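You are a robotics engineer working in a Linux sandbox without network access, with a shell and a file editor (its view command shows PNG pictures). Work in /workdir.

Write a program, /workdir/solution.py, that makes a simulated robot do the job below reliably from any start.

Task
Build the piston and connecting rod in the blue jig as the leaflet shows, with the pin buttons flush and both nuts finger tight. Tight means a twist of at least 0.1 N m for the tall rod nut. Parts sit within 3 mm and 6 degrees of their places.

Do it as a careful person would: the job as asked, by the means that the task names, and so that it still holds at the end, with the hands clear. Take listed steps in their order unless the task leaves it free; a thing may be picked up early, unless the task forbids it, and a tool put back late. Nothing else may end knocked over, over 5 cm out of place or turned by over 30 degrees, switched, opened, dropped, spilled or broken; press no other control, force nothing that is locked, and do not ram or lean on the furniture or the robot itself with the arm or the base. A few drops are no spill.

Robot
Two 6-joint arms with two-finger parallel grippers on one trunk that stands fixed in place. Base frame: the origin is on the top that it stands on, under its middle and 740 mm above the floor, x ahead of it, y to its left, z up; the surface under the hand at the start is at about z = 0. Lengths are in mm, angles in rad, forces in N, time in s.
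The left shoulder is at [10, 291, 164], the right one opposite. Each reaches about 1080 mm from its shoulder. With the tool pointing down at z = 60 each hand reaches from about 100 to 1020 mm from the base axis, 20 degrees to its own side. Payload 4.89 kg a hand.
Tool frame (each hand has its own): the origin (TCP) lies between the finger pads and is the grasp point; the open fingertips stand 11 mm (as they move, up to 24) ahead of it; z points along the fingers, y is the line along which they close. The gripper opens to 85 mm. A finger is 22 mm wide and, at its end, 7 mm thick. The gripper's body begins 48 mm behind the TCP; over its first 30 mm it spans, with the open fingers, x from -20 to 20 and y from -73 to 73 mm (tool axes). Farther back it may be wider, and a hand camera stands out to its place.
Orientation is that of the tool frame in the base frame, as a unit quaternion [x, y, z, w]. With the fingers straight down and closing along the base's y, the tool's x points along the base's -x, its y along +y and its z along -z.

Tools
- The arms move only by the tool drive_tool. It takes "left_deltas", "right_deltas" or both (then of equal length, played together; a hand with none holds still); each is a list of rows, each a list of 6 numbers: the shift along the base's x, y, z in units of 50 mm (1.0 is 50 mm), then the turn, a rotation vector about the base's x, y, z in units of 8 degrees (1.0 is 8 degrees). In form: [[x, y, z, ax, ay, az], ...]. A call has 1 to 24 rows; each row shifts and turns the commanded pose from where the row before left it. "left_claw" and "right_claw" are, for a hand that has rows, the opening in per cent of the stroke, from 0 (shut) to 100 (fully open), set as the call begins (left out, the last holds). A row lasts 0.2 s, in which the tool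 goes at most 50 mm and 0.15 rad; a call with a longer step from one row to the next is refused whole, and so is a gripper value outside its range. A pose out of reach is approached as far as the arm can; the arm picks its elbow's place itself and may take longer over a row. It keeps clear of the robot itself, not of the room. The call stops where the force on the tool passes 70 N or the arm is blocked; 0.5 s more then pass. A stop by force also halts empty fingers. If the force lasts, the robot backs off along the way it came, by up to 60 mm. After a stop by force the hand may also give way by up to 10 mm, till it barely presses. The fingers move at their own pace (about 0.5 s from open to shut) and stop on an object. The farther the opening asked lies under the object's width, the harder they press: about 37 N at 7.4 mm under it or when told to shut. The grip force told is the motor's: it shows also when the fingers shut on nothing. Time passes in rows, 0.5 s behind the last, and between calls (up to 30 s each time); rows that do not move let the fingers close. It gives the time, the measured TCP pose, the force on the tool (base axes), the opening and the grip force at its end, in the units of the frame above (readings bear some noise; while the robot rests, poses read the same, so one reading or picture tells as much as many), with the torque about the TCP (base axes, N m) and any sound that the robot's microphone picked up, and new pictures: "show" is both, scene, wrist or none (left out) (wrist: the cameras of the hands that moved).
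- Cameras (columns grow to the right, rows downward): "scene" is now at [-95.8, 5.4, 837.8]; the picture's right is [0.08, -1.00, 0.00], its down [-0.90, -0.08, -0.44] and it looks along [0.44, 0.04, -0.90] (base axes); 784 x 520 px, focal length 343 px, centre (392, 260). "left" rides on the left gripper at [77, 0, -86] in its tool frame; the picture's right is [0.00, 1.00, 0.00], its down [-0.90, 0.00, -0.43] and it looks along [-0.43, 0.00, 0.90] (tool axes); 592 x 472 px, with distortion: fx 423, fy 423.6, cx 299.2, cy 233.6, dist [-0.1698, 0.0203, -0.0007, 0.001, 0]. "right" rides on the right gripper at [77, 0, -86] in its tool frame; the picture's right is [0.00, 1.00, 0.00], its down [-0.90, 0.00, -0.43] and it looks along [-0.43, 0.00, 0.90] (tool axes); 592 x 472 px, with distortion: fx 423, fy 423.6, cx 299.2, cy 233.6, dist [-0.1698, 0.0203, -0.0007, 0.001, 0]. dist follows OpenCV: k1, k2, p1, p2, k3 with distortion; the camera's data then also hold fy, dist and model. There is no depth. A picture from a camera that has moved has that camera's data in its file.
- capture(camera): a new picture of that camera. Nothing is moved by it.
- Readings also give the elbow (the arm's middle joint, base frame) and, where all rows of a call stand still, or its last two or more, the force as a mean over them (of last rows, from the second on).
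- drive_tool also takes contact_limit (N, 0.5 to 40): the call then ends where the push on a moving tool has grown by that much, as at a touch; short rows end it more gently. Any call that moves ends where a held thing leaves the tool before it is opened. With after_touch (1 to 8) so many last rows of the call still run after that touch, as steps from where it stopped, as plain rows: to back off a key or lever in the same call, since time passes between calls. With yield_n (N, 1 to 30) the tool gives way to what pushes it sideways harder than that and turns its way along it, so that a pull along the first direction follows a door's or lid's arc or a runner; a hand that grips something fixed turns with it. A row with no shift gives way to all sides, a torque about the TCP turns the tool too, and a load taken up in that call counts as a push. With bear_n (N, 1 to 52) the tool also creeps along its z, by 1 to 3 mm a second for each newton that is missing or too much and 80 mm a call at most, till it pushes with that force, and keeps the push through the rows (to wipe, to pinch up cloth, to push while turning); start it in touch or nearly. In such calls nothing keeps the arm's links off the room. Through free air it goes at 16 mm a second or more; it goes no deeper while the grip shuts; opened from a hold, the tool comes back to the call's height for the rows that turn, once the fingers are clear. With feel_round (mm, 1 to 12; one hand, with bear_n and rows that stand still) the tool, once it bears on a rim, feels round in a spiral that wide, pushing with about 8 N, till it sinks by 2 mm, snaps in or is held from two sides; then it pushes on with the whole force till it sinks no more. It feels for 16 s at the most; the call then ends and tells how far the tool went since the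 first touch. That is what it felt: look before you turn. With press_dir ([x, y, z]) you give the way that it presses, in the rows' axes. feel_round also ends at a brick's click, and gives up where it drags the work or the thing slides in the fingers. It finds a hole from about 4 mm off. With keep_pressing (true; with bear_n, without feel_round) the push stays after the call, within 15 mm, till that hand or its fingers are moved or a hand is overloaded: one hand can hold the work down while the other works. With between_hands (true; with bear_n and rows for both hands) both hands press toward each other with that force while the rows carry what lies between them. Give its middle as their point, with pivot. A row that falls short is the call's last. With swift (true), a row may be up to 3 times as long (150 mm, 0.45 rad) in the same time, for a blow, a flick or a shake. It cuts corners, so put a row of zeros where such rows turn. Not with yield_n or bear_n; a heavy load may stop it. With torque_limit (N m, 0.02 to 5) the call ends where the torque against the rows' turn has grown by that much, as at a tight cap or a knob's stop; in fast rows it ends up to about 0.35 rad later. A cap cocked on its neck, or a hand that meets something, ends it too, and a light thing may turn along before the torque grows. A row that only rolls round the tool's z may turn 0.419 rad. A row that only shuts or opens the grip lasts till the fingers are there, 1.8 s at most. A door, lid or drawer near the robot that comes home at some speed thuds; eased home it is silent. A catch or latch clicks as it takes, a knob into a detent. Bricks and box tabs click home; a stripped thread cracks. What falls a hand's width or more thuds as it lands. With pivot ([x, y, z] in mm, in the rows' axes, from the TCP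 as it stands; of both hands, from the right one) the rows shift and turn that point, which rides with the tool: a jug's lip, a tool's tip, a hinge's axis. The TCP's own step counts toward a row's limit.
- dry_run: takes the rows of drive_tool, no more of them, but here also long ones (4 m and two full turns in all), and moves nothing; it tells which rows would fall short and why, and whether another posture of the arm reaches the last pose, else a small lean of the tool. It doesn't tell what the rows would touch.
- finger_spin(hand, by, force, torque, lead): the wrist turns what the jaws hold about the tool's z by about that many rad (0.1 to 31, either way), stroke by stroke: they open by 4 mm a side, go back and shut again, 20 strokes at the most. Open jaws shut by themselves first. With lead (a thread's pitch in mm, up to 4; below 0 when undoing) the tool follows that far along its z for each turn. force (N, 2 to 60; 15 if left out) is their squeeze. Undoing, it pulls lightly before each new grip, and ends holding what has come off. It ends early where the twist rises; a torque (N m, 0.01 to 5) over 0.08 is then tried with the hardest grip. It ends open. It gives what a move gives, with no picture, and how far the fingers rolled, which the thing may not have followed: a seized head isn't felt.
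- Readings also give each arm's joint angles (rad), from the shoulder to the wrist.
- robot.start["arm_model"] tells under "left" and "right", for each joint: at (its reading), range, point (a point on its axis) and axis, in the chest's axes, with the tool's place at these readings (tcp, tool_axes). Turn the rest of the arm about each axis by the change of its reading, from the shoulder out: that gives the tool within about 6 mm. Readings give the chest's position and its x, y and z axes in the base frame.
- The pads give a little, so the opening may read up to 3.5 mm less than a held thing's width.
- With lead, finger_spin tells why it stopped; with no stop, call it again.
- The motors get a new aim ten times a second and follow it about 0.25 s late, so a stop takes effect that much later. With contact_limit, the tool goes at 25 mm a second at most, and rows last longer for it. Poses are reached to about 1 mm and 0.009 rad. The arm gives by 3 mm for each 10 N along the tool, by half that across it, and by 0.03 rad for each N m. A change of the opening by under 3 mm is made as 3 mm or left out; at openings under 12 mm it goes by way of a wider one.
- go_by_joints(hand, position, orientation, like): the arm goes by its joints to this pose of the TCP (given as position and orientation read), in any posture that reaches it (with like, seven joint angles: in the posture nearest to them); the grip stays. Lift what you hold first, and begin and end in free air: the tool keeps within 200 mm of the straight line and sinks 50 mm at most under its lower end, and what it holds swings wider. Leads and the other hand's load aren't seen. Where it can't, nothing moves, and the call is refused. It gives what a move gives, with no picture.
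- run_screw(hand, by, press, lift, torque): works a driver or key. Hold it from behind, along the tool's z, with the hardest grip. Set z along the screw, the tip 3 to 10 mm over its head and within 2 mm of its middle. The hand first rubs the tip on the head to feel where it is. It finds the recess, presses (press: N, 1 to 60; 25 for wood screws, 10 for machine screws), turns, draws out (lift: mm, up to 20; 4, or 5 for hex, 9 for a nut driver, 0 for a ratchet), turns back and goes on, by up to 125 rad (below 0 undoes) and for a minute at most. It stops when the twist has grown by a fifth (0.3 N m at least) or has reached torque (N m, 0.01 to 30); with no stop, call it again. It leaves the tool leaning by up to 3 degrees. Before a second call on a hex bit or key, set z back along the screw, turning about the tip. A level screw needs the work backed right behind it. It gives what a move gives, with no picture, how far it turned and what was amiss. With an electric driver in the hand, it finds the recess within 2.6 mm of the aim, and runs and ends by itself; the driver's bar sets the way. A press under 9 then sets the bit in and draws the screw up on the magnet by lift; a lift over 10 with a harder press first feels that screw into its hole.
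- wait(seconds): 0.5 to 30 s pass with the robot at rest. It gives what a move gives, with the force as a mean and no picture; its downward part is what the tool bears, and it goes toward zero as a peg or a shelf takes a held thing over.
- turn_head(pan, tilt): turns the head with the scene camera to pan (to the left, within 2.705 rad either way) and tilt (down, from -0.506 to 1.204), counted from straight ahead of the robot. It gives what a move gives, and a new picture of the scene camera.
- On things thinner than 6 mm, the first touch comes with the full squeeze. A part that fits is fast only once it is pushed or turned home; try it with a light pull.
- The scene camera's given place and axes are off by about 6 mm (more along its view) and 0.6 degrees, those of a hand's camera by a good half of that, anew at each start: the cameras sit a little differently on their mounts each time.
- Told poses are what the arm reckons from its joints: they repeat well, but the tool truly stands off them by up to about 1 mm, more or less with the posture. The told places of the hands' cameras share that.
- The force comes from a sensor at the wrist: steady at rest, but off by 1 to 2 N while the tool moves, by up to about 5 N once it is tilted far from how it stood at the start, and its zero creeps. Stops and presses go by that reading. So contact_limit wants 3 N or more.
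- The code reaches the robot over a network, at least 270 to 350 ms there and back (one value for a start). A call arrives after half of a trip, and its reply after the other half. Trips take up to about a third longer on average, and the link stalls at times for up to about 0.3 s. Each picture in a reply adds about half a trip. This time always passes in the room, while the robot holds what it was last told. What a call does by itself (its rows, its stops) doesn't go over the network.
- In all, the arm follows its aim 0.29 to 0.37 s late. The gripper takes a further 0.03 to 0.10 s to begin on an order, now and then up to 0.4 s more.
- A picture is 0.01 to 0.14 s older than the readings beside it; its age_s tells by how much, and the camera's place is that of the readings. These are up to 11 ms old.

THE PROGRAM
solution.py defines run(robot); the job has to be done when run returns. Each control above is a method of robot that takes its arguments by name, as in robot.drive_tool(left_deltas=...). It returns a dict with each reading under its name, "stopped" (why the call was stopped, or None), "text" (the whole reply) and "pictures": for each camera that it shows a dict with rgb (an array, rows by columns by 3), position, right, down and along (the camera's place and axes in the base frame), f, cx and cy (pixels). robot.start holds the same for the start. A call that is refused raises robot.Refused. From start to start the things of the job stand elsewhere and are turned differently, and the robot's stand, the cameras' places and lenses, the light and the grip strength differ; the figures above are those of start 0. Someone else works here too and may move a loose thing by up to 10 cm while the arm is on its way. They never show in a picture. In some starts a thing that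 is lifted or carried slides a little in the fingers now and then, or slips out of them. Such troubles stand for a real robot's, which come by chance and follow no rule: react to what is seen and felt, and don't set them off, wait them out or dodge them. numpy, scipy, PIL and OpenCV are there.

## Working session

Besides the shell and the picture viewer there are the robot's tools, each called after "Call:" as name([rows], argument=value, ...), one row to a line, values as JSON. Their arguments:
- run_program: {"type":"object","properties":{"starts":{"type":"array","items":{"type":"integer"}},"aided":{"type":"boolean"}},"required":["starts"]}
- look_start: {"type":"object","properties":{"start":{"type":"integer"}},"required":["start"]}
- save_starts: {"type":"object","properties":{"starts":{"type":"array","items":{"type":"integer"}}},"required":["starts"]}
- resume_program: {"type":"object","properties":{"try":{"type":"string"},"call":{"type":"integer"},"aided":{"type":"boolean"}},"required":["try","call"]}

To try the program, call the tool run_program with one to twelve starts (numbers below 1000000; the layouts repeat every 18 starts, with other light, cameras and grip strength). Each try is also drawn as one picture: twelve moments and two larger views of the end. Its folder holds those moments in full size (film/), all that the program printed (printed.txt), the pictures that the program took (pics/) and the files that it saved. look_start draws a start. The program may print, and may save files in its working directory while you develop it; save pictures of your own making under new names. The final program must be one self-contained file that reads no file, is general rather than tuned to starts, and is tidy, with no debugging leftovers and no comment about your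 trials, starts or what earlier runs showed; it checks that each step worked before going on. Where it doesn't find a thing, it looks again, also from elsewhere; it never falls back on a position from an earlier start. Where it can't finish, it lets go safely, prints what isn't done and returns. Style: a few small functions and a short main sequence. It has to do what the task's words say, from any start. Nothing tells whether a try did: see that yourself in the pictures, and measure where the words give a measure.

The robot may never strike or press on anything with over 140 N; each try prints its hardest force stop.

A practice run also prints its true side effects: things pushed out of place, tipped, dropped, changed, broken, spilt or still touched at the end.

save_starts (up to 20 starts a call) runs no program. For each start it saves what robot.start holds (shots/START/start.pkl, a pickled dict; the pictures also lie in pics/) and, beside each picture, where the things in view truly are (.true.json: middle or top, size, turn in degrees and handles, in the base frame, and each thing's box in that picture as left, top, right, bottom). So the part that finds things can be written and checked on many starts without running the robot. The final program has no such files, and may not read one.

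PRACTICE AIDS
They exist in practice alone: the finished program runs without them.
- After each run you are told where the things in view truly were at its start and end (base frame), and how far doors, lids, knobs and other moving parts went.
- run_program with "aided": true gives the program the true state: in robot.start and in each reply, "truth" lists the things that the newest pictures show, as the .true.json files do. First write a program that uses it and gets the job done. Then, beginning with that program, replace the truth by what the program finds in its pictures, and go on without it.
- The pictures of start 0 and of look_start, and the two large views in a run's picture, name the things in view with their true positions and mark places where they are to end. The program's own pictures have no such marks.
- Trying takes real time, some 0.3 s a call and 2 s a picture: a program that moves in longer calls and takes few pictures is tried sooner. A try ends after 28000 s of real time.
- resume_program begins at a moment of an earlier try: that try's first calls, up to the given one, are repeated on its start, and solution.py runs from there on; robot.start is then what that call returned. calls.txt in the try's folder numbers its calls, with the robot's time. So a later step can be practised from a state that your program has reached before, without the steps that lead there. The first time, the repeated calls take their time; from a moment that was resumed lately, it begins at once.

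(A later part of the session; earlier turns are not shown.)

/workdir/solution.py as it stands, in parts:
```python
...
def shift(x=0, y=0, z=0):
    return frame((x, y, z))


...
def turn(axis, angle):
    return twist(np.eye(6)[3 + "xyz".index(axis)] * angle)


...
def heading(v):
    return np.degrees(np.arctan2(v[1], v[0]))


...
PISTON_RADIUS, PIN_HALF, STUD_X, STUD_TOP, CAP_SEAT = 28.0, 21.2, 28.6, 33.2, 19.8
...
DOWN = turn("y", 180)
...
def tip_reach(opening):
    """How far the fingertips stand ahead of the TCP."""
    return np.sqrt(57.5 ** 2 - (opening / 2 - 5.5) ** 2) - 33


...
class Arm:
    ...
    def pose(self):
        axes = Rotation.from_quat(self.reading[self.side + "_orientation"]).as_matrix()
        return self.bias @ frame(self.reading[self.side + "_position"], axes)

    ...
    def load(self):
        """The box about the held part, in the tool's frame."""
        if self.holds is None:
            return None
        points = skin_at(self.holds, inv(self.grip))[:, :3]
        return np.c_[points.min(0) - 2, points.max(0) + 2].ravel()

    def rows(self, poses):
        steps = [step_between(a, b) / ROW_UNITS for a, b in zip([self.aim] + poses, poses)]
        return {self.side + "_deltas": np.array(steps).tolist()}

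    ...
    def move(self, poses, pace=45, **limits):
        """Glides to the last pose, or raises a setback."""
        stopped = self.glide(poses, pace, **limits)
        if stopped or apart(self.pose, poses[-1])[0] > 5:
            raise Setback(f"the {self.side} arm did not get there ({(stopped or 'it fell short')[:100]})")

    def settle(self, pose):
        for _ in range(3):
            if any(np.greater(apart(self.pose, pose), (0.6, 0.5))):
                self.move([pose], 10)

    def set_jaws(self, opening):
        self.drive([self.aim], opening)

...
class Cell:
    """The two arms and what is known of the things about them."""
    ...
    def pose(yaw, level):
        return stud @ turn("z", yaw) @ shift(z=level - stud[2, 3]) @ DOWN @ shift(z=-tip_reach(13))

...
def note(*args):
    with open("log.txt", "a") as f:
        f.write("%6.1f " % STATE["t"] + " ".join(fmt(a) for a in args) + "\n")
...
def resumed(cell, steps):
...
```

```bash
cd /workdir; cat src/70_job.py src/90_main.py src/dev.py src/build.sh; cat work/dv.py
```

```text
# ---------------------------------------------------------------- taking and putting

UP, OUT, FAR_SIDE = np.array([0.0, 0, 1]), np.array([0.0, -1, 0]), turn("z", 180)
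NUT_DROP, THREAD_PITCH = 5.9, 1.25

# Where each part is let go, in the jig's frame, and the way from there to where it sets out.
SEATS = {
    "piston": (shift(z=JIG_FLOOR), 122 * UP),
    "rod": (shift(z=SPLIT_LEVEL), 107 * UP),
    "pin": (shift(0, -21, PIN_LEVEL), 42 * OUT),
    "first button": (shift(0, -32.5, PIN_LEVEL), 26 * OUT),
    "second button": (FAR_SIDE @ shift(0, -32.5, PIN_LEVEL), -26 * OUT),
    "lower shell": (shift(z=SPLIT_LEVEL), 70 * UP),
    "gauge": (shift(z=SPLIT_LEVEL), 62 * UP),
    "upper shell": (shift(z=SPLIT_LEVEL) @ turn("y", 180), 46 * UP),
    "cap": (shift(z=SPLIT_LEVEL), 46 * UP),
    "first nut": (shift(STUD_X, 0, SPLIT_LEVEL + STUD_TOP - NUT_DROP) @ turn("z", 30), 19 * UP),
    "second nut": (shift(-STUD_X, 0, SPLIT_LEVEL + STUD_TOP - NUT_DROP) @ turn("z", 30), 19 * UP),
}
IN_THE_BORE = ("pin", "first button", "second button")
NUDGES = ((0, 0), (0, 0), (1, 0), (-1, 0), (0, 1), (0, -1))


def goal_of(cell, name):
    jig, (seat, way) = cell.things["jig"], SEATS[name]
    return Goal(jig @ seat, jig[:3, :3] @ way, ["piston"] if name in IN_THE_BORE else ["jig"] + cell.built, 0)


def sits_at(name, pose, seat):
    kind, limits = kind_of(name), (7, 15) if name in IN_THE_BORE else (2.5, 5)
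    for same in SYMMETRIES[kind]:
        step = step_between(np.eye(4), inv(seat @ same) @ pose)
        if kind in ROUND_ABOUT:
            step[3 + ROUND_ABOUT[kind]] = 0
        if norm(step[:3]) < limits[0] and norm(step[3:]) < limits[1]:
            return True
    return False


def confirm(cell, name, view):
    """Fits a part anew in a close view, by way of its holder if it is in one. Raises a setback if it is gone."""
    for thing in ([KEPT[name][0]] if name in cell.kept else []) + [name]:
        shape, pose = cell.shape(thing), cell.things[thing]
        cover = cell.solid(without=[thing] + cell.parts_in(thing))
        spread = (0.7, 0.7, 0.2, 0.01, 0.01, 1.5) if thing in cell.kept else (3, 3, 0.3, 0.01, 0.01, 6)
        pose, quality = refit(shape, pose, [view], spread, cover, level_pivot(shape, pose), LEVEL, 5)
        note("confirm", thing, inv(cell.things[thing]) @ pose, quality)  # dev
        if quality < 0.33:
            cell.forget(thing)
            raise Setback(f"the {thing} is not where it was")
        cell.place(thing, pose)


def take(cell, name, goals, arms):
    """Picks a part up so that it can go to one of the goals. Gives the arm, or None if there is no such grasp."""
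    for arm, grasp, goal in islice(plans(cell, name, goals, arms), 20):
        tool, end = cell.things[name] @ grasp.pose, goal.pose @ grasp.pose
        then = [tool, raised(tool, 280), frame(goal.way) @ end, end]
        if travel(cell, arm, tool @ shift(z=-HOVER), grasp.opening, then):
            break
    else:
        return None
    note("take", name, arm.side, grasp.pose, grasp.opening, grasp.cost, tilts([cell.things[name], goal.pose], [grasp.pose]).ravel())  # dev
    arm.exit = arm.aim
    confirm(cell, name, cell.look(arm))
    part, tool = cell.things[name], cell.things[name] @ grasp.pose
    cell.forget(name)
    arm.settle(tool @ shift(z=-HOVER))
    arm.move([tool], 5, contact_limit=9)
    arm.settle(tool)
    arm.set_jaws(0)
    if abs(arm.width - grasp.width) > 2.4:
        arm.set_jaws(grasp.opening)
        raise Setback(f"the fingers missed the {name}")
    arm.holds, arm.grip, arm.exit = name, grasp.pose, None
    stuck_in = kind_of(name) == "button" and part[2, 3] > 30
    way_out = frame(part[:3, :3] @ OUT * 18) @ tool if stuck_in else shift(z=15) @ tool
    arm.move([way_out], 4, contact_limit=20)
    return arm


def check_hold(cell, arm):
    """Raises a setback if the part has left the fingers."""
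    if arm.holds is not None and arm.width < 8:
        name, arm.holds = arm.holds, None
        cell.last_seen[name] = arm.pose @ inv(arm.grip)
        raise Setback(f"the {name} slipped out of the fingers")


def grip_seen(arm, view):
    """The grip on the held part as the hand's own camera shows it, for the part may have slid."""
    expected, pivot = view.tool @ inv(arm.grip), arm.grip @ shift(z=18)
    pose, quality = refit(shape_of(arm.holds), expected, [view], (1.5, 0.2, 1.5, 0.7, 5, 0.7), Shape(), pivot,
                          view.tool[:3, [0, 2]].T, 8)
    note("in hand", arm.holds, inv(expected @ pivot) @ pose @ pivot, quality)  # dev
    return inv(pose) @ view.tool if quality > 0.25 else arm.grip


def sighted(cell, view, guides, held=Shape()):
    """The shift from where the guides are known to be to where this view has them."""
    if not guides:
        return np.eye(4)
    error, quality = refit(cell.solid(guides), np.eye(4), [view], (1.5, 1.5, 0.3, 0.01, 0.01, 1),
                           cell.solid(without=guides) + held, frame(cell.things[guides[0]][:3, 3]), LEVEL, 3)
    note("sighted", guides[0], inv(cell.things[guides[0]]) @ error @ cell.things[guides[0]], quality)  # dev
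    return error if quality > 0.25 else np.eye(4)


def inspect(cell, arm, name, goal):
    """Notes where a part that was just let go is seen, or that it is not seen near its goal."""
    view, shape = cell.look(arm), shape_of(name)
    cell.forget(name)
    view.pose = inv(sighted(cell, view, goal.guides, shape.at(goal.pose))) @ view.pose
    pose, quality = fit(shape, goal.pose, [view], (1, 1, 1, 2, 2, 2), cell.solid(), pivot=frame(middle(shape)))
    note("inspect", name, inv(goal.pose) @ pose, quality)  # dev
    cell.last_seen[name] = goal.pose
    if quality > 0.3:
        cell.place(name, pose)


def insert(cell, arm, goal):
    """Lines the held part up by sight and feeds it to its goal by feel, a little aside if it jams."""
    way = unit(goal.way)
    sideways = np.linalg.svd(way[None])[2][1:]
    for nudge in NUDGES:
        check_hold(cell, arm)
        view = cell.look(arm)
        arm.grip = grip_seen(arm, view)
        if putting_cost(cell.room(arm, None), goal, arm.grip, arm.width, -1.5) == np.inf:
            raise Setback(f"the {arm.holds} has slid too far in the fingers")
        held = shape_of(arm.holds).at(view.tool @ inv(arm.grip))
        end = frame(nudge @ sideways) @ sighted(cell, view, goal.guides, held) @ goal.pose @ arm.grip
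        arm.exit = frame(goal.way) @ end
        arm.settle(arm.exit)
        arm.glide([frame(-5 * way) @ end], 4, contact_limit=8)
        short = (arm.pose - end)[:3, 3] @ way
        note("insert", arm.holds, nudge, short, arm.reading[arm.side + "_force"])  # dev
        check_hold(cell, arm)
        if short < 2.5:
            return
        arm.back_off()
    raise Setback(f"the {arm.holds} does not go in")


def put(cell, arm, goals):
    """Brings the held part to one of the goals and lets it go. Tells whether any was within reach."""
    for goal in islice(placings(cell, arm, goals), 10):
        end = goal.pose @ arm.grip
        if travel(cell, arm, frame(goal.way) @ end, then=[end]):
            break
    else:
        return False
    insert(cell, arm, goal)
    name, arm.holds, arm.exit = arm.holds, None, arm.aim @ shift(z=-HOVER)
    cell.last_seen[name] = goal.pose
    arm.set_jaws(arm.width + SPARE)
    arm.back_off()
    inspect(cell, arm, name, goal)
    return True


def know(cell, name):
    """Finds a part again if its place is not known."""
    if name not in cell.things and name in cell.kept:
        find(cell, KEPT[name][0], [])
    elif name not in cell.things:
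        haunts = [goal_of(cell, name).pose, cell.last_seen[name]]
        if name in KEPT and KEPT[name][0] in cell.things:
            haunts.append(cell.things[KEPT[name][0]] @ KEPT[name][1])
        find(cell, name, [], haunts)


def install(cell, name, arms=None, before=lambda: None):
    """Brings a part to its seat, or else to where it can be taken better. Tells whether it is seated."""
    goal, arms = goal_of(cell, name), arms or cell.arms
    arm = next((arm for arm in cell.arms if arm.holds == name), None)
    if name not in cell.built and arm is None:
        know(cell, name)
        if not sits_at(name, cell.things[name], goal.pose):
            arm = take(cell, name, [goal], arms) or take(cell, name, spare_goals(cell, name, goal), cell.free_arms())
            if arm is None:
                cell.forget(name)
                raise Setback(f"the {name} cannot be taken")
    if arm is not None:
        if arm in arms:
            before()
        if not (arm in arms and put(cell, arm, [goal]) or put(cell, arm, spare_goals(cell, name, goal))):
            raise Setback(f"there is nowhere to put the {name}")
    if name not in cell.built and name in cell.things and sits_at(name, cell.things[name], goal.pose):
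        cell.place(name, goal.pose)
        cell.built.append(name)
    return name in cell.built


# ---------------------------------------------------------------- pin and buttons

FLUSH = 26.5


def arm_beside(cell, side):
    """The arm on the jig's near side (-1), where the pin board is, or on its far side (1)."""
    return cell.arms[int(cell.things["jig"][1, 1] * side < 0)]


def press(cell, side, depth):
    """Pushes along the bore with shut fingers, at most to `depth` from the middle, and stays there.

    Gives how far from the middle they stopped."""
    arm, room = arm_beside(cell, side), cell.room(arm_beside(cell, side), without=IN_THE_BORE)
    bore = cell.things["jig"] @ turn("z", 90 + 90 * side) @ shift(z=PIN_LEVEL - 1)
    styles = by_cost((abs(tilt - 28) + abs(lean) + 40 * flipped,
                      turn("y", lean) @ turn("z", 90) @ turn("y", -tilt) @ DOWN @ shift(11, 0, -tip_reach(0))
                      @ HALF_TURNS[flipped]) for tilt, lean, flipped in product((15, 22, 30, 45), (0, -25, 25), (0, 1)))

    def tool(y, style):
        return bore @ shift(y=-y) @ style

    for style, in cheapest(styles, lambda style: 4 * room.crowding([tool(y, style) for y in (60, 45, 34)], 0, 2)):
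        if travel(cell, arm, tool(60, style), 0, [tool(depth, style)]):
            break
    else:
        raise Setback(f"the {arm.side} hand cannot reach the bore")
    arm.exit, arm.busy = tool(60, style), True
    arm.settle(arm.exit)
    arm.glide([tool(depth, style)], 2.5, contact_limit=9)
    reached = -(inv(bore) @ arm.pose @ inv(style))[1, 3]
    note("press", side, style, reached, arm.reading[arm.side + "_force"])  # dev
    if reached > FLUSH + 3.5:
        raise Setback(f"it sticks {reached - FLUSH:.0f} mm out of the bore")
    return reached


def fit_pin(cell):
    if not install(cell, "pin"):
        return False
    press(cell, -1, FLUSH)
    cell.place("pin", cell.things["jig"] @ shift(z=PIN_LEVEL))
    arm_beside(cell, -1).back_off()
    return True


def shows_brass(cell, arm, pose):
    """Whether the arm's camera sees a button's face at this pose, as yellower than the piston above it."""
    view = cell.look(arm)
    patch = np.mgrid[-3:4, 0:1, -4:3].reshape(3, -1).T
    face, wall = (view.sample(view.project(apply(pose, patch + (0, 0, z)))[None])[0].mean(0) for z in (0, 15))
    note("brass", face, wall)  # dev
    return face[0] / face[2] > 1.2 * wall[0] / wall[2]


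def fit_buttons(cell):
    """One hand holds the first button in while the other fits the second, as they slide with the pin."""
    def hold():
        if not near.busy:
            press(cell, -1, FLUSH)

    near, far = arm_beside(cell, -1), arm_beside(cell, 1)
    if not install(cell, "first button"):
        return False
    if "second button" in cell.built or not cell.things.get("second button") is None and far.holds is None and \
            next(plans(cell, "second button", [goal_of(cell, "second button")], [far]), None):
        hold()
    if not install(cell, "second button", [far], hold):
        return False
    hold()
    press(cell, 1, FLUSH - 5)
    gap = abs((inv(cell.things["jig"]) @ (far.pose - near.pose))[1, 3])
    for name, arm, side in (("first button", near, UPRIGHT), ("second button", far, FAR_SIDE)):
        arm.back_off()
        arm.set_jaws(40)
        cell.place(name, cell.things["jig"] @ side @ shift(0, -FLUSH, PIN_LEVEL))
        if not shows_brass(cell, arm, cell.things[name]):
            note("NO BRASS", name)  # dev
    return True


# ---------------------------------------------------------------- nuts

STROKE, TIP_LEVEL, NUT_OPENING = 240, 182.0, 17


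def roll(arm, stud, angle, pace, opening, levels, **limits):
    """Sets the jaws, then rolls the hand about the stud; the tips are at the first level, then go on to the others."""
    def pose(yaw, level):
        return stud @ turn("z", yaw) @ shift(z=level - stud[2, 3]) @ DOWN @ shift(z=-tip_reach(13))

    start = heading(-(inv(stud) @ arm.aim)[:3, 0])
    count = int(np.ceil(abs(angle) / pace))
    path = np.linspace((start, levels[1]), (start + angle, levels[2]), count + 1)
    rows = [pose(start, levels[0])] * 2 + [pose(*step) for step in path] + [pose(start + angle, levels[3])]
    stopped = arm.drive(rows, opening, **limits)
    note("roll", angle, start, heading(-(inv(stud) @ arm.pose)[:3, 0]), (inv(stud) @ arm.pose)[:3, 3], arm.width, arm.reading[arm.side + "_force"], arm.reading[arm.side + "_ft_torque"], stopped)  # dev
    return stopped


def tighten(cell, name):
    """Runs a nut down in strokes till it resists, then twists it slowly to finger tight."""
    goal = goal_of(cell, name)
    stud = goal.pose @ turn("z", -30)

    def over(yaw, level):
        return stud @ turn("z", yaw) @ shift(z=level - stud[2, 3]) @ DOWN @ shift(z=-tip_reach(13))

    def unease(arm, yaw):
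        middle_roll = posture_of(arm.side, over(yaw - STROKE / 2, 200))[5]
        sweep = [over(yaw - angle, 200) for angle in range(0, STROKE + 1, 40)]
        return abs(middle_roll) + rooms[arm].crowding(sweep, 25, -50) if abs(middle_roll) < 50 else np.inf

    rooms = {arm: cell.room(arm, without=[name]) for arm in cell.arms}
    starts = by_cost((3 * effort(arm, stud[:3, 3]), arm, yaw) for arm in cell.arms for yaw in range(30, 360, 60))
    for arm, yaw in cheapest(starts, unease):
        if travel(cell, arm, over(yaw, 222), 24, [over(yaw - angle, TIP_LEVEL) for angle in (0, 120, 240)]):
            break
    else:
        raise Setback(f"no hand can turn the {name}")
    stud = sighted(cell, cell.look(arm), goal.guides) @ stud
    arm.exit = over(yaw, 222)
    arm.settle(arm.exit)
    lead = THREAD_PITCH * STROKE / 360
    arm.move([over(yaw, TIP_LEVEL + lead)], 5, contact_limit=9) if False else None
    arm.set_jaws(NUT_OPENING + 1)
    arm.move([over(yaw, TIP_LEVEL + lead)], 5, contact_limit=9)
    top, low, high = TIP_LEVEL + lead, TIP_LEVEL, TIP_LEVEL + 6
    for count in range(14):
        stopped = roll(arm, stud, -STROKE, 22 if count < 8 else 12, 0, (top, top, low, low), torque_limit=0.12)
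        if stopped:
            break
        if roll(arm, stud, STROKE, 22, NUT_OPENING, (low, high, high, top)):
            raise Setback(f"the hand met something by the {name}")
    for limit in (0.16, 0.2):
        roll(arm, stud, 60, 22, NUT_OPENING, (low, high, high, low))
        roll(arm, stud, -40, 2, 0, (low, low, low, low), torque_limit=limit)
    arm.set_jaws(NUT_OPENING)
    arm.exit = shift(z=HOVER) @ arm.aim
    arm.back_off()
    arm.set_jaws(40)
    tight = goal._replace(pose=shift(z=SPLIT_LEVEL + CAP_SEAT - goal.pose[2, 3]) @ stud @ turn("z", heading(-(inv(stud) @ arm.aim)[:3, 0])), guides=["jig"] + [part for part in cell.built if part != name])
    inspect(cell, arm, name, tight)
    cell.place(name, tight.pose)
    return True


def fit_nut(cell, name):
    return install(cell, name) and tighten(cell, name)


# ---------------------------------------------------------------- the job

def recover(cell):
    for arm in cell.arms:
        with suppress(Setback):
            check_hold(cell, arm)
        arm.back_off()


def persist(cell, step, *parts):
    """Repeats a step until it tells that it is done."""
    for _ in range(12):
        try:
            if step(cell, *parts):
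                return
        except (Setback, cell.robot.Refused) as setback:
            print("Setback:", setback)
            note("SETBACK", setback)  # dev
            recover(cell)
    raise Unfinished("all attempts failed")


def clear_hands(cell):
    """Sets down what is still held and parks both arms."""
    for arm in cell.arms:
        if arm.holds is not None and not put(cell, arm, spare_goals(cell, arm.holds, goal_of(cell, arm.holds))):
            return False
    for arm in sorted(cell.arms, key=lambda arm: -arm.aim[2, 3]):
        park(cell, arm)
    return True


def run(robot):
    cell = Cell(robot)
    steps = [("finding the things", survey), ("piston", install, "piston"), ("rod", install, "rod"),
             ("pin", fit_pin), ("pin buttons", fit_buttons),
             *((part, install, part) for part in ("lower shell", "gauge", "upper shell", "cap")),
             *((nut, fit_nut, nut) for nut in ("first nut", "second nut")),
             ("pressing the buttons flush again", fit_buttons)]
    steps = resumed(cell, steps)  # dev
    try:
        while steps:
            checkpoint(cell, steps)  # dev
            persist(cell, *steps[0][1:])
            steps.pop(0)
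    except Unfinished as reason:
        print(f"Stopped, as {reason}. Not done: {', '.join(step[0] for step in steps)}.")
        note("UNFINISHED", reason)  # dev
        recover(cell)
    try:
        persist(cell, clear_hands)
    except Unfinished:
        print("The hands could not be taken clear.")


import pickle, os, time, traceback
LOG = []
STATE = dict(t=0, calls=0, pics=0, robot=None)
def fmt(a):
    if isinstance(a, np.ndarray) and a.shape == (4, 4):
        return "[%.1f %.1f %.1f | %.1f %.1f %.1f]" % tuple(step_between(np.eye(4), a))
    if isinstance(a, (np.ndarray, list, tuple)) and len(a) and not isinstance(a[0], str):
        return "(" + " ".join("%.2f" % x if abs(x) < 1 else "%.1f" % x for x in np.ravel(a)) + ")"
    if isinstance(a, (float, np.floating)):
        return "%.2f" % a
    return str(a)[:200]
def note(*args):
    with open("log.txt", "a") as f:
        f.write("%6.1f " % STATE["t"] + " ".join(fmt(a) for a in args) + "\n")
def watch(arm, poses, limits):
    r = arm.reading; STATE["t"] = r["t"]
    with open("moves.txt", "a") as f:
        f.write("%6.1f %s n%d %s miss %s F %s w %.1f %s %s\n" % (r["t"], arm.side, len(poses), fmt(arm.pose), fmt(step_between(poses[-1], arm.pose)), fmt(r[arm.side + "_force"]), arm.width, limits or "", r["stopped"] or ""))
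    if r["stopped"] and not limits:
        note("STOP", arm.side, arm.pose, r["stopped"])
    extra = [k for k in r if "sound" in k or "heard" in k or "micro" in k]
    if extra:
        note("SOUND", [str(r[k]) for k in extra])
def keep(view, arm, cell):
    STATE["pics"] += 1
    note("pic", STATE["pics"], arm.side)
    os.makedirs("views", exist_ok=True)
    meta = {k: v for k, v in view.__dict__.items() if k not in ("image", "field", "blind")}
    pickle.dump(dict(meta=meta, things=dict(cell.things), holds=arm.holds, grip=arm.grip, side=arm.side, kept=list(cell.kept), built=list(cell.built),
                     poses={a.side: a.pose for a in cell.arms}), open("views/%03d.pkl" % STATE["pics"], "wb"))
def checkpoint(cell, steps):
    note("=====", steps[0][0], "cpu", time.process_time())
    state = dict(left=len(steps), t=STATE["t"], things=cell.things, last_seen=cell.last_seen, kept=cell.kept, built=cell.built,
                 arms=[{k: v for k, v in arm.__dict__.items() if k not in ("robot", "reading")} for arm in cell.arms])
    pickle.dump(state, open("state%02d.pkl" % len(steps), "wb"))
RESUME = None
def resumed(cell, steps):
    if RESUME is None:
        return steps
    state = pickle.loads(RESUME)
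    cell.things, cell.last_seen, cell.kept, cell.built = state["things"], state["last_seen"], state["kept"], state["built"]
    reading = cell.robot.wait(seconds=0.5)
    for arm, saved in zip(cell.arms, state["arms"]):
        arm.__dict__.update(saved); arm.reading = reading
    return steps[-state["left"]:]
#!/bin/sh
# usage: build.sh dev [state.pkl to resume from] | final
cd /workdir/src
if [ "$1" = final ]; then cat [1-9]*.py | grep -v '# dev$' > ../solution.py
else cat [1-9]*.py dev.py > ../solution.py
  [ -n "$2" ] && python3 -c "print('RESUME =', repr(open('/workdir/$2','rb').read()))" >> ../solution.py
fi
cd ..; python3 -c "import solution" && wc -l solution.py
"""dv.py run n[,n..] [-s scale] [-r radius] : overlays of saved views; crops round the TCP"""
import sys,glob,pickle,re,numpy as np,cv2
sys.path.insert(0,'/workdir'); sys.path.insert(0,'/workdir/work')
import solution as S
from data import overlay,sheet
from PIL import Image
def get(run,n):
    d=pickle.load(open(f'/workdir/runs/{run}/views/{n:03d}.pkl','rb'))
    pics=sorted(p for p in glob.glob(f'/workdir/runs/{run}/pics/*.png') if not p.split('/')[-1].startswith('000'))
    v=S.View.__new__(S.View); v.__dict__.update(d['meta']); v.field=None
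    v.raw=np.asarray(Image.open(pics[n-1]).convert('RGB')); v.image=cv2.GaussianBlur(v.raw.astype(np.float32),(0,0),0.7)
    other='left' if d['side']=='right' else 'right'
    bars=S.MAST+S.links(d['side'],d['poses'][d['side']])[:3]+S.links(other,d['poses'][other])
    v.blind=sum((S.bar(*l) for l in bars),S.finger_shape(v.opening).at(v.tool)).triangles
    return v,d
def solid(d,without=()): return sum((S.shape_of(n).at(p) for n,p in d['things'].items() if n not in without),S.Shape())
if __name__=='__main__':
    a=sys.argv; opt=lambda k,x: float(a[a.index(k)+1]) if k in a else x
    ims=[]
    for n in map(int,a[2].split(',')):
        v,d=get(a[1],n); sol=solid(d)
        if d['holds']: sol=sol+S.shape_of(d['holds']).at(v.tool@np.linalg.inv(d['grip']))
        r=opt('-r',0)
        im=overlay(v,[] if '-n' in a else [sol],None,opt('-s',1),(S.apply(v.tool,(opt('-x',0),0,opt('-z',25))),r) if r else None)
        ims.append(im[::-1,::-1])
    sheet(ims,int(opt('-c',3)))
```

```bash
cd /workdir; ls runs/017_start4; sed -n '/===== first nut/,$p' runs/017_start4/log.txt | cut -c1-230 | head -70; sed -n 360,370p runs/017_start4/calls.txt | cut -c1-200
```

```text
calls.txt
film
film.png
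log.txt
moves.txt
pics
printed.txt
solution.py
state01.pkl
state02.pkl
state03.pkl
state04.pkl
state05.pkl
state06.pkl
state07.pkl
state08.pkl
state09.pkl
state10.pkl
state11.pkl
state12.pkl
views
 691.3 ===== first nut cpu 142.10
 706.2 take first nut right [-0.0 -5.6 30.7 | -119.3 119.3 15.7] 29 50 (15.0 15.0)
 706.2 pic 54 right
 706.2 confirm first nut [0.0 0.8 0.0 | 0.0 -0.0 4.3] 0.77
 720.3 pic 55 right
 720.3 in hand first nut [-0.2 -0.0 -0.2 | 0.1 -0.1 -0.1] 0.81
 720.3 sighted jig [0.0 0.4 0.1 | -0.0 -0.0 0.1] 0.62
 729.2 insert first nut (0.00 0.00) 0.31 (-0.90 0.80 0.60)
 733.4 pic 56 right
 733.4 sighted jig [-0.4 0.3 0.0 | -0.0 -0.0 0.1] 0.70
 733.4 inspect first nut [-0.2 0.1 0.4 | 0.1 -0.2 0.1] 0.81
 739.9 pic 57 right
 739.9 sighted jig [-0.1 0.1 -0.0 | -0.0 0.0 0.1] 0.66
 750.9 roll -240 -30.00 89.86 (-0.03 0.11 28.2) 12.80 (-0.50 -0.30 0.50) (0.05 -0.11 0.03) None
 755.4 roll 240 90.00 -30.04 (-0.03 -0.19 29.0) 17.20 (0.10 -0.10 0.50) (0.03 -0.01 0.01) None
 759.4 roll -240 -30.02 89.86 (-0.03 0.11 27.9) 12.80 (0.20 -1.0 -0.20) (0.14 0.06 0.03) None
 763.4 roll 240 89.98 -30.04 (0.07 0.11 28.2) 17.20 (0.20 -0.80 -0.30) (0.12 0.02 0.02) None
 767.4 roll -240 -30.03 89.86 (-0.03 0.01 27.5) 12.80 (-0.30 -1.2 0.30) (0.18 -0.04 0.01) None
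 771.6 roll 240 89.97 -29.93 (0.07 -0.09 28.9) 17.20 (0.70 -0.20 1.0) (0.05 0.10 0.01) None
 775.7 roll -240 -29.98 89.94 (0.07 -0.09 27.9) 12.80 (0.70 -0.90 0.80) (0.18 0.06 0.03) None
 780.0 roll 240 90.02 -29.93 (-0.43 -0.19 28.1) 17.20 (0.40 -0.40 0.50) (0.08 0.05 0.02) None
 784.1 roll -240 -29.96 89.86 (-0.03 -0.19 27.4) 12.80 (0.00 0.00 -0.50) (0.07 -0.02 0.01) None
 788.3 roll 240 90.04 -30.15 (0.17 0.11 28.6) 17.20 (0.00 -0.30 -0.30) (0.06 -0.01 0.02) None
 794.3 roll -240 -30.06 90.03 (-0.13 0.01 28.1) 12.80 (0.20 -1.2 0.90) (0.18 0.05 0.02) None
 798.3 roll 240 89.94 -30.04 (-0.03 0.01 28.5) 17.20 (0.00 -1.3 0.00) (0.21 0.01 0.03) None
 803.1 roll -240 -30.05 89.78 (-0.03 -0.09 27.7) 12.80 (-0.10 -0.80 -0.20) (0.10 0.01 0.03) None
 807.4 roll 240 89.95 -30.04 (0.07 -0.09 28.2) 17.20 (0.10 -0.30 0.10) (0.08 0.02 0.00) None
 811.4 roll -240 -30.05 90.03 (-0.03 0.51 27.1) 12.80 (0.30 -0.60 0.50) (0.09 0.07 0.03) None
 815.6 roll 240 89.95 -30.15 (0.07 0.01 28.1) 17.20 (-0.10 -0.20 0.30) (0.05 -0.03 0.03) None
 822.5 roll -240 -30.10 90.03 (-0.03 0.31 27.8) 12.80 (0.50 -0.40 -2.4) (0.20 0.02 0.04) None
 827.6 roll 240 89.90 -30.15 (-0.03 0.51 29.2) 17.20 (0.10 -0.70 0.50) (0.10 0.02 0.03) None
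 829.8 roll -240 -30.13 -41.72 (-0.23 0.21 29.2) 13.20 (0.50 -3.3 0.20) (0.25 0.09 -0.14) stopped in row 6 (right hand): the torque grew by the amount asked; the commanded pose is now the measured one
 832.2 roll 60 -41.72 19.32 (-0.03 -0.49 28.5) 17.20 (0.20 0.20 -1.1) (-0.01 0.02 0.02) None
 838.0 roll -40 18.80 -20.29 (0.37 -0.19 28.3) 14.70 (0.00 1.3 -0.20) (0.22 -0.03 0.10) None
 840.5 roll 60 -21.20 38.04 (1.1 -1.2 27.8) 16.70 (-0.50 -0.70 -0.30) (0.12 -0.07 0.01) None
 846.3 roll -40 38.42 -1.51 (0.87 -1.1 27.9) 14.10 (0.10 -0.20 -0.20) (0.07 0.03 0.21) None
 852.1 pic 58 right
 852.1 sighted jig [-0.4 0.2 0.1 | -0.0 -0.0 0.1] 0.70
 852.1 inspect first nut [0.5 -0.5 0.3 | -0.3 0.0 0.4] 0.60
 852.1 ===== second nut cpu 156.61
 863.0 take second nut right [7.0 -0.0 32.0 | -0.0 -180.0 -0.0] 27 7 (0.00 0.00)
 863.0 pic 59 right
 863.0 confirm second nut [1.0 -0.1 0.0 | 0.0 -0.0 -5.8] 0.85
 879.4 pic 60 right
 879.4 in hand second nut [0.1 -0.0 -1.6 | 0.0 0.4 0.0] 0.82
 879.4 sighted jig [0.0 0.4 0.1 | -0.0 0.0 0.0] 0.67
 887.6 insert second nut (0.00 0.00) 0.31 (0.50 -0.20 0.90)
 891.6 pic 61 right
 891.6 sighted jig [0.1 0.3 0.0 | -0.0 0.0 0.1] 0.71
 891.6 inspect second nut [0.4 -0.2 0.4 | 0.1 -0.6 0.0] 0.88
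 901.3 pic 62 right
 901.3 sighted jig [0.0 0.3 -0.0 | -0.0 0.0 0.0] 0.66
 914.6 roll -240 -30.00 89.97 (0.06 -0.58 27.9) 12.80 (0.00 -0.40 -0.20) (0.09 -0.03 0.02) None
 918.8 roll 240 90.00 -29.94 (0.06 -0.28 29.0) 17.20 (0.10 -0.60 0.30) (0.12 0.00 0.02) None
 920.6 roll -240 -29.97 -35.77 (0.16 -0.28 28.9) 12.80 (0.30 0.10 -0.50) (0.01 0.06 0.06) stopped in row 5 (right hand): the torque grew by the amount asked; the commanded pose is now the measured one
 923.0 roll 60 -35.77 26.21 (0.36 -0.38 28.3) 17.20 (0.50 -0.30 -0.20) (0.06 0.05 0.01) None
 929.6 roll -40 25.22 -13.58 (0.36 -0.28 28.2) 12.80 (-0.10 -1.2 -0.60) (0.18 0.00 0.02) None
 931.8 roll 60 -14.78 32.60 (0.56 -0.98 33.6) 17.20 (1.0 -1.2 -0.20) (0.20 0.12 0.02) None
 938.0 roll -40 32.60 -7.37 (0.26 -0.88 32.7) 12.80 (-1.3 0.90 9.2) (0.32 0.16 0.02) None
 944.1 pic 63 right
 944.1 sighted jig [-0.2 0.2 0.2 | -0.0 0.0 0.0] 0.69
 944.1 inspect second nut [0.3 -0.2 0.1 | 0.2 -0.5 0.1] 0.46
 944.1 ===== pressing the buttons flush again cpu 168.58
 964.7 press -1 [-0.0 -19.3 18.4 | -115.2 115.2 22.4] 25.94 (0.50 1.4 -0.10)
 976.8 press 1 [-0.0 -21.6 15.5 | -110.4 110.4 29.6] 25.26 (-0.60 -2.2 0.50)
 980.8 pic 64 left
 980.8 brass (74.2 40.4 3.3) (102.4 87.4 77.6)
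 985.2 pic 65 right
 985.2 brass (95.2 56.4 10.9) (122.5 104.4 96.3)
360 798.3 s drive_tool
361 803.1 s drive_tool
362 807.4 s drive_tool
363 811.4 s drive_tool
364 815.6 s drive_tool
365 822.5 s drive_tool
366 827.6 s drive_tool
367 829.8 s drive_tool
368 832.2 s drive_tool
369 838.0 s drive_tool
370 840.5 s drive_tool
```

```bash
cd /workdir
cat > work/exp9.py <<'EOF'

def run(robot):
    cell = Cell(robot)
    resumed(cell, [0]*12)
    arm = cell.arms[1]
    arm.aim = arm.pose; arm.opening = 17
    stud = cell.things["jig"] @ shift(STUD_X, 0, 0)
    stud[:2, 3] = arm.pose[:2, 3]
    def over(yaw, level):
        return stud @ turn("z", yaw) @ shift(z=level) @ DOWN @ shift(z=-tip_reach(13))
    def truth():
        r = robot.capture(camera="right")
        out = []
        for t in r["truth"]:
            if "nut" in str(t.get("name", t)):
                out.append(str(t)[:260])
        return out
    def say(tag, look=False):
        r = arm.reading
        note(tag, heading(-(inv(stud) @ arm.pose)[:3, 0]), (inv(stud) @ arm.pose)[:3, 3], "w", arm.width, r["right_force"], "T %.3f" % r["right_ft_torque"][2], r["stopped"])
        if look:
            for t in truth():
                with open("log.txt", "a") as f: f.write("      " + t + "\n")
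    say("begin", True)
    arm.move([over(-30, 188), over(30, 188)])
    arm.set_jaws(18)
    arm.settle(over(30, 188))
    arm.move([over(30, 175.5)], 3, contact_limit=9)
    say("down")
    arm.set_jaws(0)
    say("shut", True)
    yaw = 30
    for k in range(24):
        yaw -= 1.5
        arm.reading = robot.drive_tool(**arm.rows([over(yaw, 175.5)] * 3)); arm.aim = over(yaw, 175.5)
        say("step %.1f" % yaw, k % 2 == 1)
        if arm.reading["right_ft_torque"][2] > 0.2: break
    arm.reading = robot.wait(seconds=2); say("waited", True)
    arm.set_jaws(18); say("opened", True)
    arm.reading = robot.wait(seconds=5); say("waited", True)
    arm.move([over(yaw + 6, 175.5)]); yaw += 6
    arm.set_jaws(0); say("shut", True)
    for k in range(10):
        yaw -= 1.5
        arm.reading = robot.drive_tool(**arm.rows([over(yaw, 175.5)] * 3)); arm.aim = over(yaw, 175.5)
        say("again %.1f" % yaw, True)
        if arm.reading["right_ft_torque"][2] > 0.24: break
    for k in range(14):
        yaw += 2.5
        arm.reading = robot.drive_tool(**arm.rows([over(yaw, 175.5)] * 3)); arm.aim = over(yaw, 175.5)
        say("undo %.1f" % yaw, True)
    arm.set_jaws(18)
    arm.move([over(yaw, 182)])
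    say("up", True)
    r = robot.finger_spin(hand="right", by=3.0, force=20, torque=0.15, lead=1.25)
    arm.reading = r
    with open("log.txt", "a") as f: f.write(r["text"][:900] + "\n")
    say("spun", True)
EOF
src/build.sh dev runs/017_start4/state03.pkl; cat work/exp9.py >> solution.py; python3 -c "import solution"; python3 -c "
import json;print(json.load(open('shots/4/pics/000_scene.true.json')) if 0 else '')"; ls shots/4 shots/4/pics; head -c 700 shots/4/pics/*scene*.true.json
```

```text
1746 solution.py

shots/4:
pics
start.pkl

shots/4/pics:
000_left.json
000_left.png
000_left.true.json
000_right.json
000_right.png
000_right.true.json
000_scene.json
000_scene.png
000_scene.true.json
{"time_s": 0.0, "things": [{"name": "new piston", "centre": [383.0, -116.0, 24.0], "size": [56.0, 56.0, 48.0], "yaw": -15.0, "tilt": 0, "foot_top_z": [0.0, 48.0], "box": [436, 257, 456, 281]}, {"name": "connecting rod", "centre": [321.0, 81.0, 80.0], "size": [20.0, 74.0, 134.0], "yaw": -118.0, "tilt": 0, "foot_top_z": [14.0, 147.0], "box": [366, 251, 387, 286]}, {"name": "gudgeon pin", "centre": [253.0, 270.0, 38.0], "size": [42.0, 14.0, 14.0], "yaw": -82.0, "tilt": 0, "foot_top_z": [31.0, 45.0], "box": [300, 292, 316, 297]}, {"name": "bearing shell", "centre": [386.0, -299.0, 32.0], "size": [25.0, 47.0, 23.0], "yaw": -77.0, "tilt": 0, "foot_top_z": [21.0, 44.0], "box": [500, 263, 515, 278]}
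```

Call:
resume_program(try="017_start4", call=366, aided=true)

```text
start 4: the program ran to its end; ended at 948 s after 90 calls; force stops 0; side effects: none; picture: runs/018_start4/film.png
truly, at the start (base frame, mm): new piston middle [383.0, -116.0, 24.0], turned -15.0 degrees; connecting rod middle [321.0, 81.0, 80.0], turned -118.0 degrees; gudgeon pin middle [253.0, 270.0, 38.0], turned -82.0 degrees; bearing shell middle [386.0, -299.0, 32.0], turned -77.0 degrees; crankpin gauge middle [372.0, -240.0, 44.0], turned -77.0 degrees; bearing shell middle [399.0, -352.0, 24.0], turned -77.0 degrees; rod cap middle [225.0, -123.0, 28.0], turned -124.0 degrees; tall rod nut middle [200.0, -199.0, 8.0], turned -103.0 degrees; tall rod nut middle [302.0, -123.0, 18.0], turned 97.0 degrees; leaflet middle [564.0, 27.0, 133.0], turned -90.0 degrees; rod rack middle [321.0, 81.0, 51.0], turned -118.0 degrees
truly, at the end (base frame, mm): new piston middle [272.0, -70.0, 60.0], turned -89.0 degrees; connecting rod middle [272.0, -70.0, 117.0], turned -89.0 degrees; gudgeon pin middle [272.0, -68.0, 63.0], turned 91.0 degrees; pin button middle [272.0, -45.0, 62.0], turned 30.0 degrees; bearing shell middle [272.0, -70.0, 139.0], turned -89.0 degrees; crankpin gauge middle [272.0, -70.0, 150.0], turned -89.0 degrees; bearing shell middle [273.0, -71.0, 162.0], turned -89.0 degrees; rod cap middle [272.0, -70.0, 169.0], turned -89.0 degrees; tall rod nut middle [200.0, -199.0, 8.0], turned -103.0 degrees; tall rod nut middle [244.0, -70.0, 178.0], turned 166.0 degrees; rod rack middle [321.0, 81.0, 51.0], turned -118.0 degrees; bearing board middle [341.0, -304.0, 24.0], turned -77.0 degrees; leaflet middle [564.0, 27.0, 133.0], turned -90.0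 degrees; pin board middle [280.0, 273.0, 24.0], turned -82.0 degrees
```

```bash
cd /workdir; python3 - <<'EOF'
import re
for l in open('runs/018_start4/log.txt'):
    if l.startswith('      {'):
        m=re.search(r"'centre': (\[.*?\]).*'yaw': ([-\d.]+)",l)
        if m and float(m.group(1).split(',')[2][:-1])>100: print('          nut',m.group(1),m.group(2))
    else: print(l.rstrip()[:900])
EOF
```

```text
   0.0 begin -30.04 (0.01 0.01 207.6) w 17.20 (0.20 -0.80 0.70) T 0.030 None
          nut [244.0, -70.0, 179.0] -180.0
 835.6 down 30.25 (0.01 0.41 200.0) w 17.20 (-0.20 -0.60 0.20) T 0.020 None
 837.0 shut 30.25 (0.31 0.21 200.2) w 12.80 (-1.4 0.80 1.1) T 0.030 None
          nut [244.0, -71.0, 179.0] -180.0
 837.0 step 28.5 28.69 (0.31 0.21 200.1) w 12.80 (-0.50 -0.30 0.20) T 0.060 None
 837.0 step 27.0 27.17 (0.31 0.11 200.1) w 12.80 (-0.20 0.00 0.10) T 0.060 None
          nut [244.0, -70.0, 179.0] 177.0
 837.0 step 25.5 25.64 (0.31 0.01 200.1) w 12.80 (1.0 -1.0 -0.60) T 0.060 None
 837.0 step 24.0 24.22 (0.31 -0.09 200.1) w 12.80 (0.00 -0.80 0.20) T 0.070 None
          nut [244.0, -70.0, 179.0] 175.0
 837.0 step 22.5 22.35 (0.11 -0.69 200.0) w 12.80 (0.30 -0.30 -0.20) T 0.100 None
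 837.0 step 21.0 20.96 (0.01 -0.79 200.0) w 12.80 (1.4 -0.30 0.00) T 0.100 None
          nut [244.0, -70.0, 178.0] 171.0
 837.0 step 19.5 19.57 (0.01 -0.99 200.0) w 12.80 (0.70 -0.10 -0.30) T 0.100 None
 837.0 step 18.0 18.17 (0.01 -0.59 200.0) w 12.80 (-0.10 2.3 0.20) T 0.130 None
          nut [244.0, -70.0, 179.0] 169.0
 837.0 step 16.5 16.53 (0.01 -0.89 200.0) w 13.20 (0.30 0.90 -0.30) T 0.120 None
 837.0 step 15.0 15.27 (0.11 -0.59 200.0) w 13.20 (-0.10 1.5 -0.10) T 0.140 None
          nut [244.0, -70.0, 179.0] 166.0
 837.0 step 13.5 13.88 (0.11 -0.59 200.0) w 13.20 (0.90 1.7 -0.30) T 0.150 None
 837.0 step 12.0 12.03 (0.11 -0.89 200.0) w 13.20 (0.80 0.50 -0.10) T 0.170 None
          nut [244.0, -70.0, 179.0] 164.0
 837.0 step 10.5 10.65 (0.11 -0.79 200.0) w 13.20 (-0.30 3.0 -0.50) T 0.170 None
 837.0 step 9.0 9.39 (0.01 -0.89 200.0) w 13.20 (0.30 1.8 -0.60) T 0.230 None
          nut [244.0, -70.0, 179.0] 162.0
 837.0 waited 9.16 (0.01 -0.59 200.1) w 13.20 (0.00 1.7 -0.80) T 0.090 None
          nut [244.0, -70.0, 179.0] 162.0
 869.2 opened 8.81 (0.11 -0.39 199.8) w 18.50 (-0.10 -0.70 -0.10) T 0.010 None
          nut [244.0, -70.0, 178.0] 162.0
 869.2 waited 8.81 (0.11 -0.39 199.8) w 18.50 (-0.40 -0.60 -0.20) T 0.000 None
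          nut [244.0, -70.0, 178.0] 162.0
 878.9 shut 14.91 (-0.59 -0.49 199.7) w 13.20 (-0.50 -0.60 0.40) T -0.070 None
          nut [244.0, -70.0, 178.0] 163.0
 878.9 again 13.5 13.54 (-0.09 -0.09 199.8) w 13.20 (-0.30 0.80 -1.3) T -0.030 None
          nut [244.0, -71.0, 179.0] 163.0
 878.9 again 12.0 12.16 (-0.09 -0.29 199.7) w 12.80 (-0.20 0.80 -0.70) T 0.100 None
          nut [244.0, -70.0, 179.0] 162.0
 878.9 again 10.5 10.89 (-0.09 -0.69 199.7) w 13.20 (0.30 1.5 -1.1) T 0.140 None
          nut [244.0, -70.0, 178.0] 162.0
 878.9 again 9.0 9.50 (0.01 -0.59 199.8) w 13.20 (0.20 2.8 0.30) T 0.180 None
          nut [244.0, -70.0, 179.0] 161.0
 878.9 again 7.5 8.13 (0.01 -0.29 199.8) w 13.20 (0.00 2.1 -0.10) T 0.190 None
          nut [244.0, -70.0, 179.0] 161.0
 878.9 again 6.0 6.52 (0.11 -0.29 200.0) w 13.20 (-0.10 2.6 -0.70) T 0.190 None
          nut [244.0, -70.0, 179.0] 160.0
 878.9 again 4.5 5.14 (0.21 -0.49 199.9) w 13.60 (-0.10 1.2 -0.20) T 0.210 None
          nut [244.0, -70.0, 179.0] 159.0
 878.9 again 3.0 3.30 (0.31 -0.39 200.0) w 13.60 (-0.90 3.5 -0.20) T 0.200 None
          nut [244.0, -70.0, 179.0] 159.0
 878.9 again 1.5 2.04 (0.41 -0.09 200.0) w 13.60 (0.20 2.6 -0.60) T 0.200 None
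          nut [244.0, -71.0, 179.0] 158.0
 878.9 again 0.0 0.33 (0.51 -0.19 200.0) w 14.10 (-0.50 2.4 0.40) T 0.220 None
          nut [244.0, -70.0, 179.0] 158.0
 878.9 undo 2.5 2.62 (0.41 -0.29 200.0) w 13.60 (0.50 1.2 -0.70) T 0.120 None
          nut [244.0, -70.0, 179.0] 158.0
 878.9 undo 5.0 5.03 (0.31 -0.39 200.0) w 13.20 (0.50 0.70 0.20) T 0.090 None
          nut [244.0, -70.0, 179.0] 158.0
 878.9 undo 7.5 7.32 (0.21 0.01 200.0) w 13.20 (0.40 1.4 -0.10) T 0.000 None
          nut [244.0, -71.0, 179.0] 158.0
 878.9 undo 10.0 9.74 (0.21 -0.19 199.9) w 13.20 (-0.60 1.2 -0.10) T -0.150 None
          nut [244.0, -71.0, 179.0] 159.0
 878.9 undo 12.5 12.27 (0.21 -0.29 199.9) w 13.20 (0.00 0.70 0.90) T -0.120 None
          nut [244.0, -70.0, 178.0] 161.0
 878.9 undo 15.0 14.57 (0.21 0.01 199.9) w 13.20 (-0.40 2.9 -0.80) T -0.090 None
          nut [244.0, -71.0, 179.0] 163.0
 878.9 undo 17.5 17.23 (0.21 -0.19 199.9) w 13.20 (0.00 2.5 0.00) T -0.120 None
          nut [244.0, -71.0, 179.0] 166.0
 878.9 undo 20.0 19.79 (0.21 -0.29 199.9) w 13.20 (0.80 -0.30 -0.20) T -0.070 None
          nut [244.0, -70.0, 179.0] 169.0
 878.9 undo 22.5 22.35 (0.21 -0.29 199.9) w 13.20 (0.10 0.20 -0.10) T -0.080 None
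          nut [244.0, -70.0, 179.0] 171.0
 878.9 undo 25.0 24.80 (0.21 -0.09 199.9) w 13.20 (0.00 2.7 -0.30) T -0.070 None
          nut [244.0, -71.0, 179.0] 174.0
 878.9 undo 27.5 27.28 (0.21 -0.49 199.9) w 13.20 (0.20 1.7 0.10) T -0.030 None
          nut [244.0, -70.0, 179.0] 176.0
 878.9 undo 30.0 29.89 (0.21 -0.09 200.0) w 13.20 (0.20 2.6 0.00) T -0.050 None
          nut [244.0, -71.0, 179.0] 179.0
 878.9 undo 32.5 32.25 (0.21 -0.09 200.0) w 13.20 (0.00 0.50 0.20) T -0.040 None
          nut [244.0, -71.0, 179.0] -178.0
 878.9 undo 35.0 34.79 (0.21 -0.19 199.9) w 13.20 (0.80 1.1 0.50) T -0.020 None
          nut [244.0, -70.0, 179.0] -176.0
 934.9 up 35.26 (0.21 0.61 207.0) w 18.50 (-0.20 -0.10 0.20) T 0.020 None
          nut [244.0, -70.0, 179.0] -176.0
t: 947.0
left_position: [509.7, 441.1, 521.0]
left_orientation: [-0.174, 0.985, -0.001, -0.002]
left_force: [-0.1, -0.3, -0.1]
left_mean force: [-0.02, -0.36, 0.08]
left_ft_torque: [0.03, -0.01, 0.0]
left_width: 40.0
left_grip_force: 0.0
left_joint angles: [-0.351, -0.047, 0.0, 1.155, 1.103, 1.569, -0.002]
left_elbow: [44.1, 407.1, 589.0]
right_position: [242.9, -70.6, 206.0]
right_orientation: [0.99, 0.143, 0.0, -0.003]
right_force: [0.0, -0.7, -0.1]
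right_mean force: [0.11, -0.7, -0.19]
right_ft_torque: [0.12, 0.0, 0.01]
right_width: 21.1
right_grip_force: 0.0
right_joint angles: [0.738, -0.237, 0.0, 2.143, 1.908, 1.566, -2.691]
right_elbow: [-18.8, -482.0, 576.8]
chest position: [-0.1, 0.1, 164.0]
chest axes: [[1.0, 0.0, 0.0], [0.0, 1.0, 0.0], [0.0, 0.0, 1.0]]
head pan, tilt: [0.091, 1.023]
fingers rolled: 0.157
strokes: 2
stopped: the twist at the wrist rose to the torque asked for
 934.9 spun 16.42 (1.0 0.11 206.6) w 21.10 (0.00 -0.70 -0.10) T 0.010 the twist at the wrist rose to the torque asked for
          nut [244.0, -70.0, 178.0] 166.0
```

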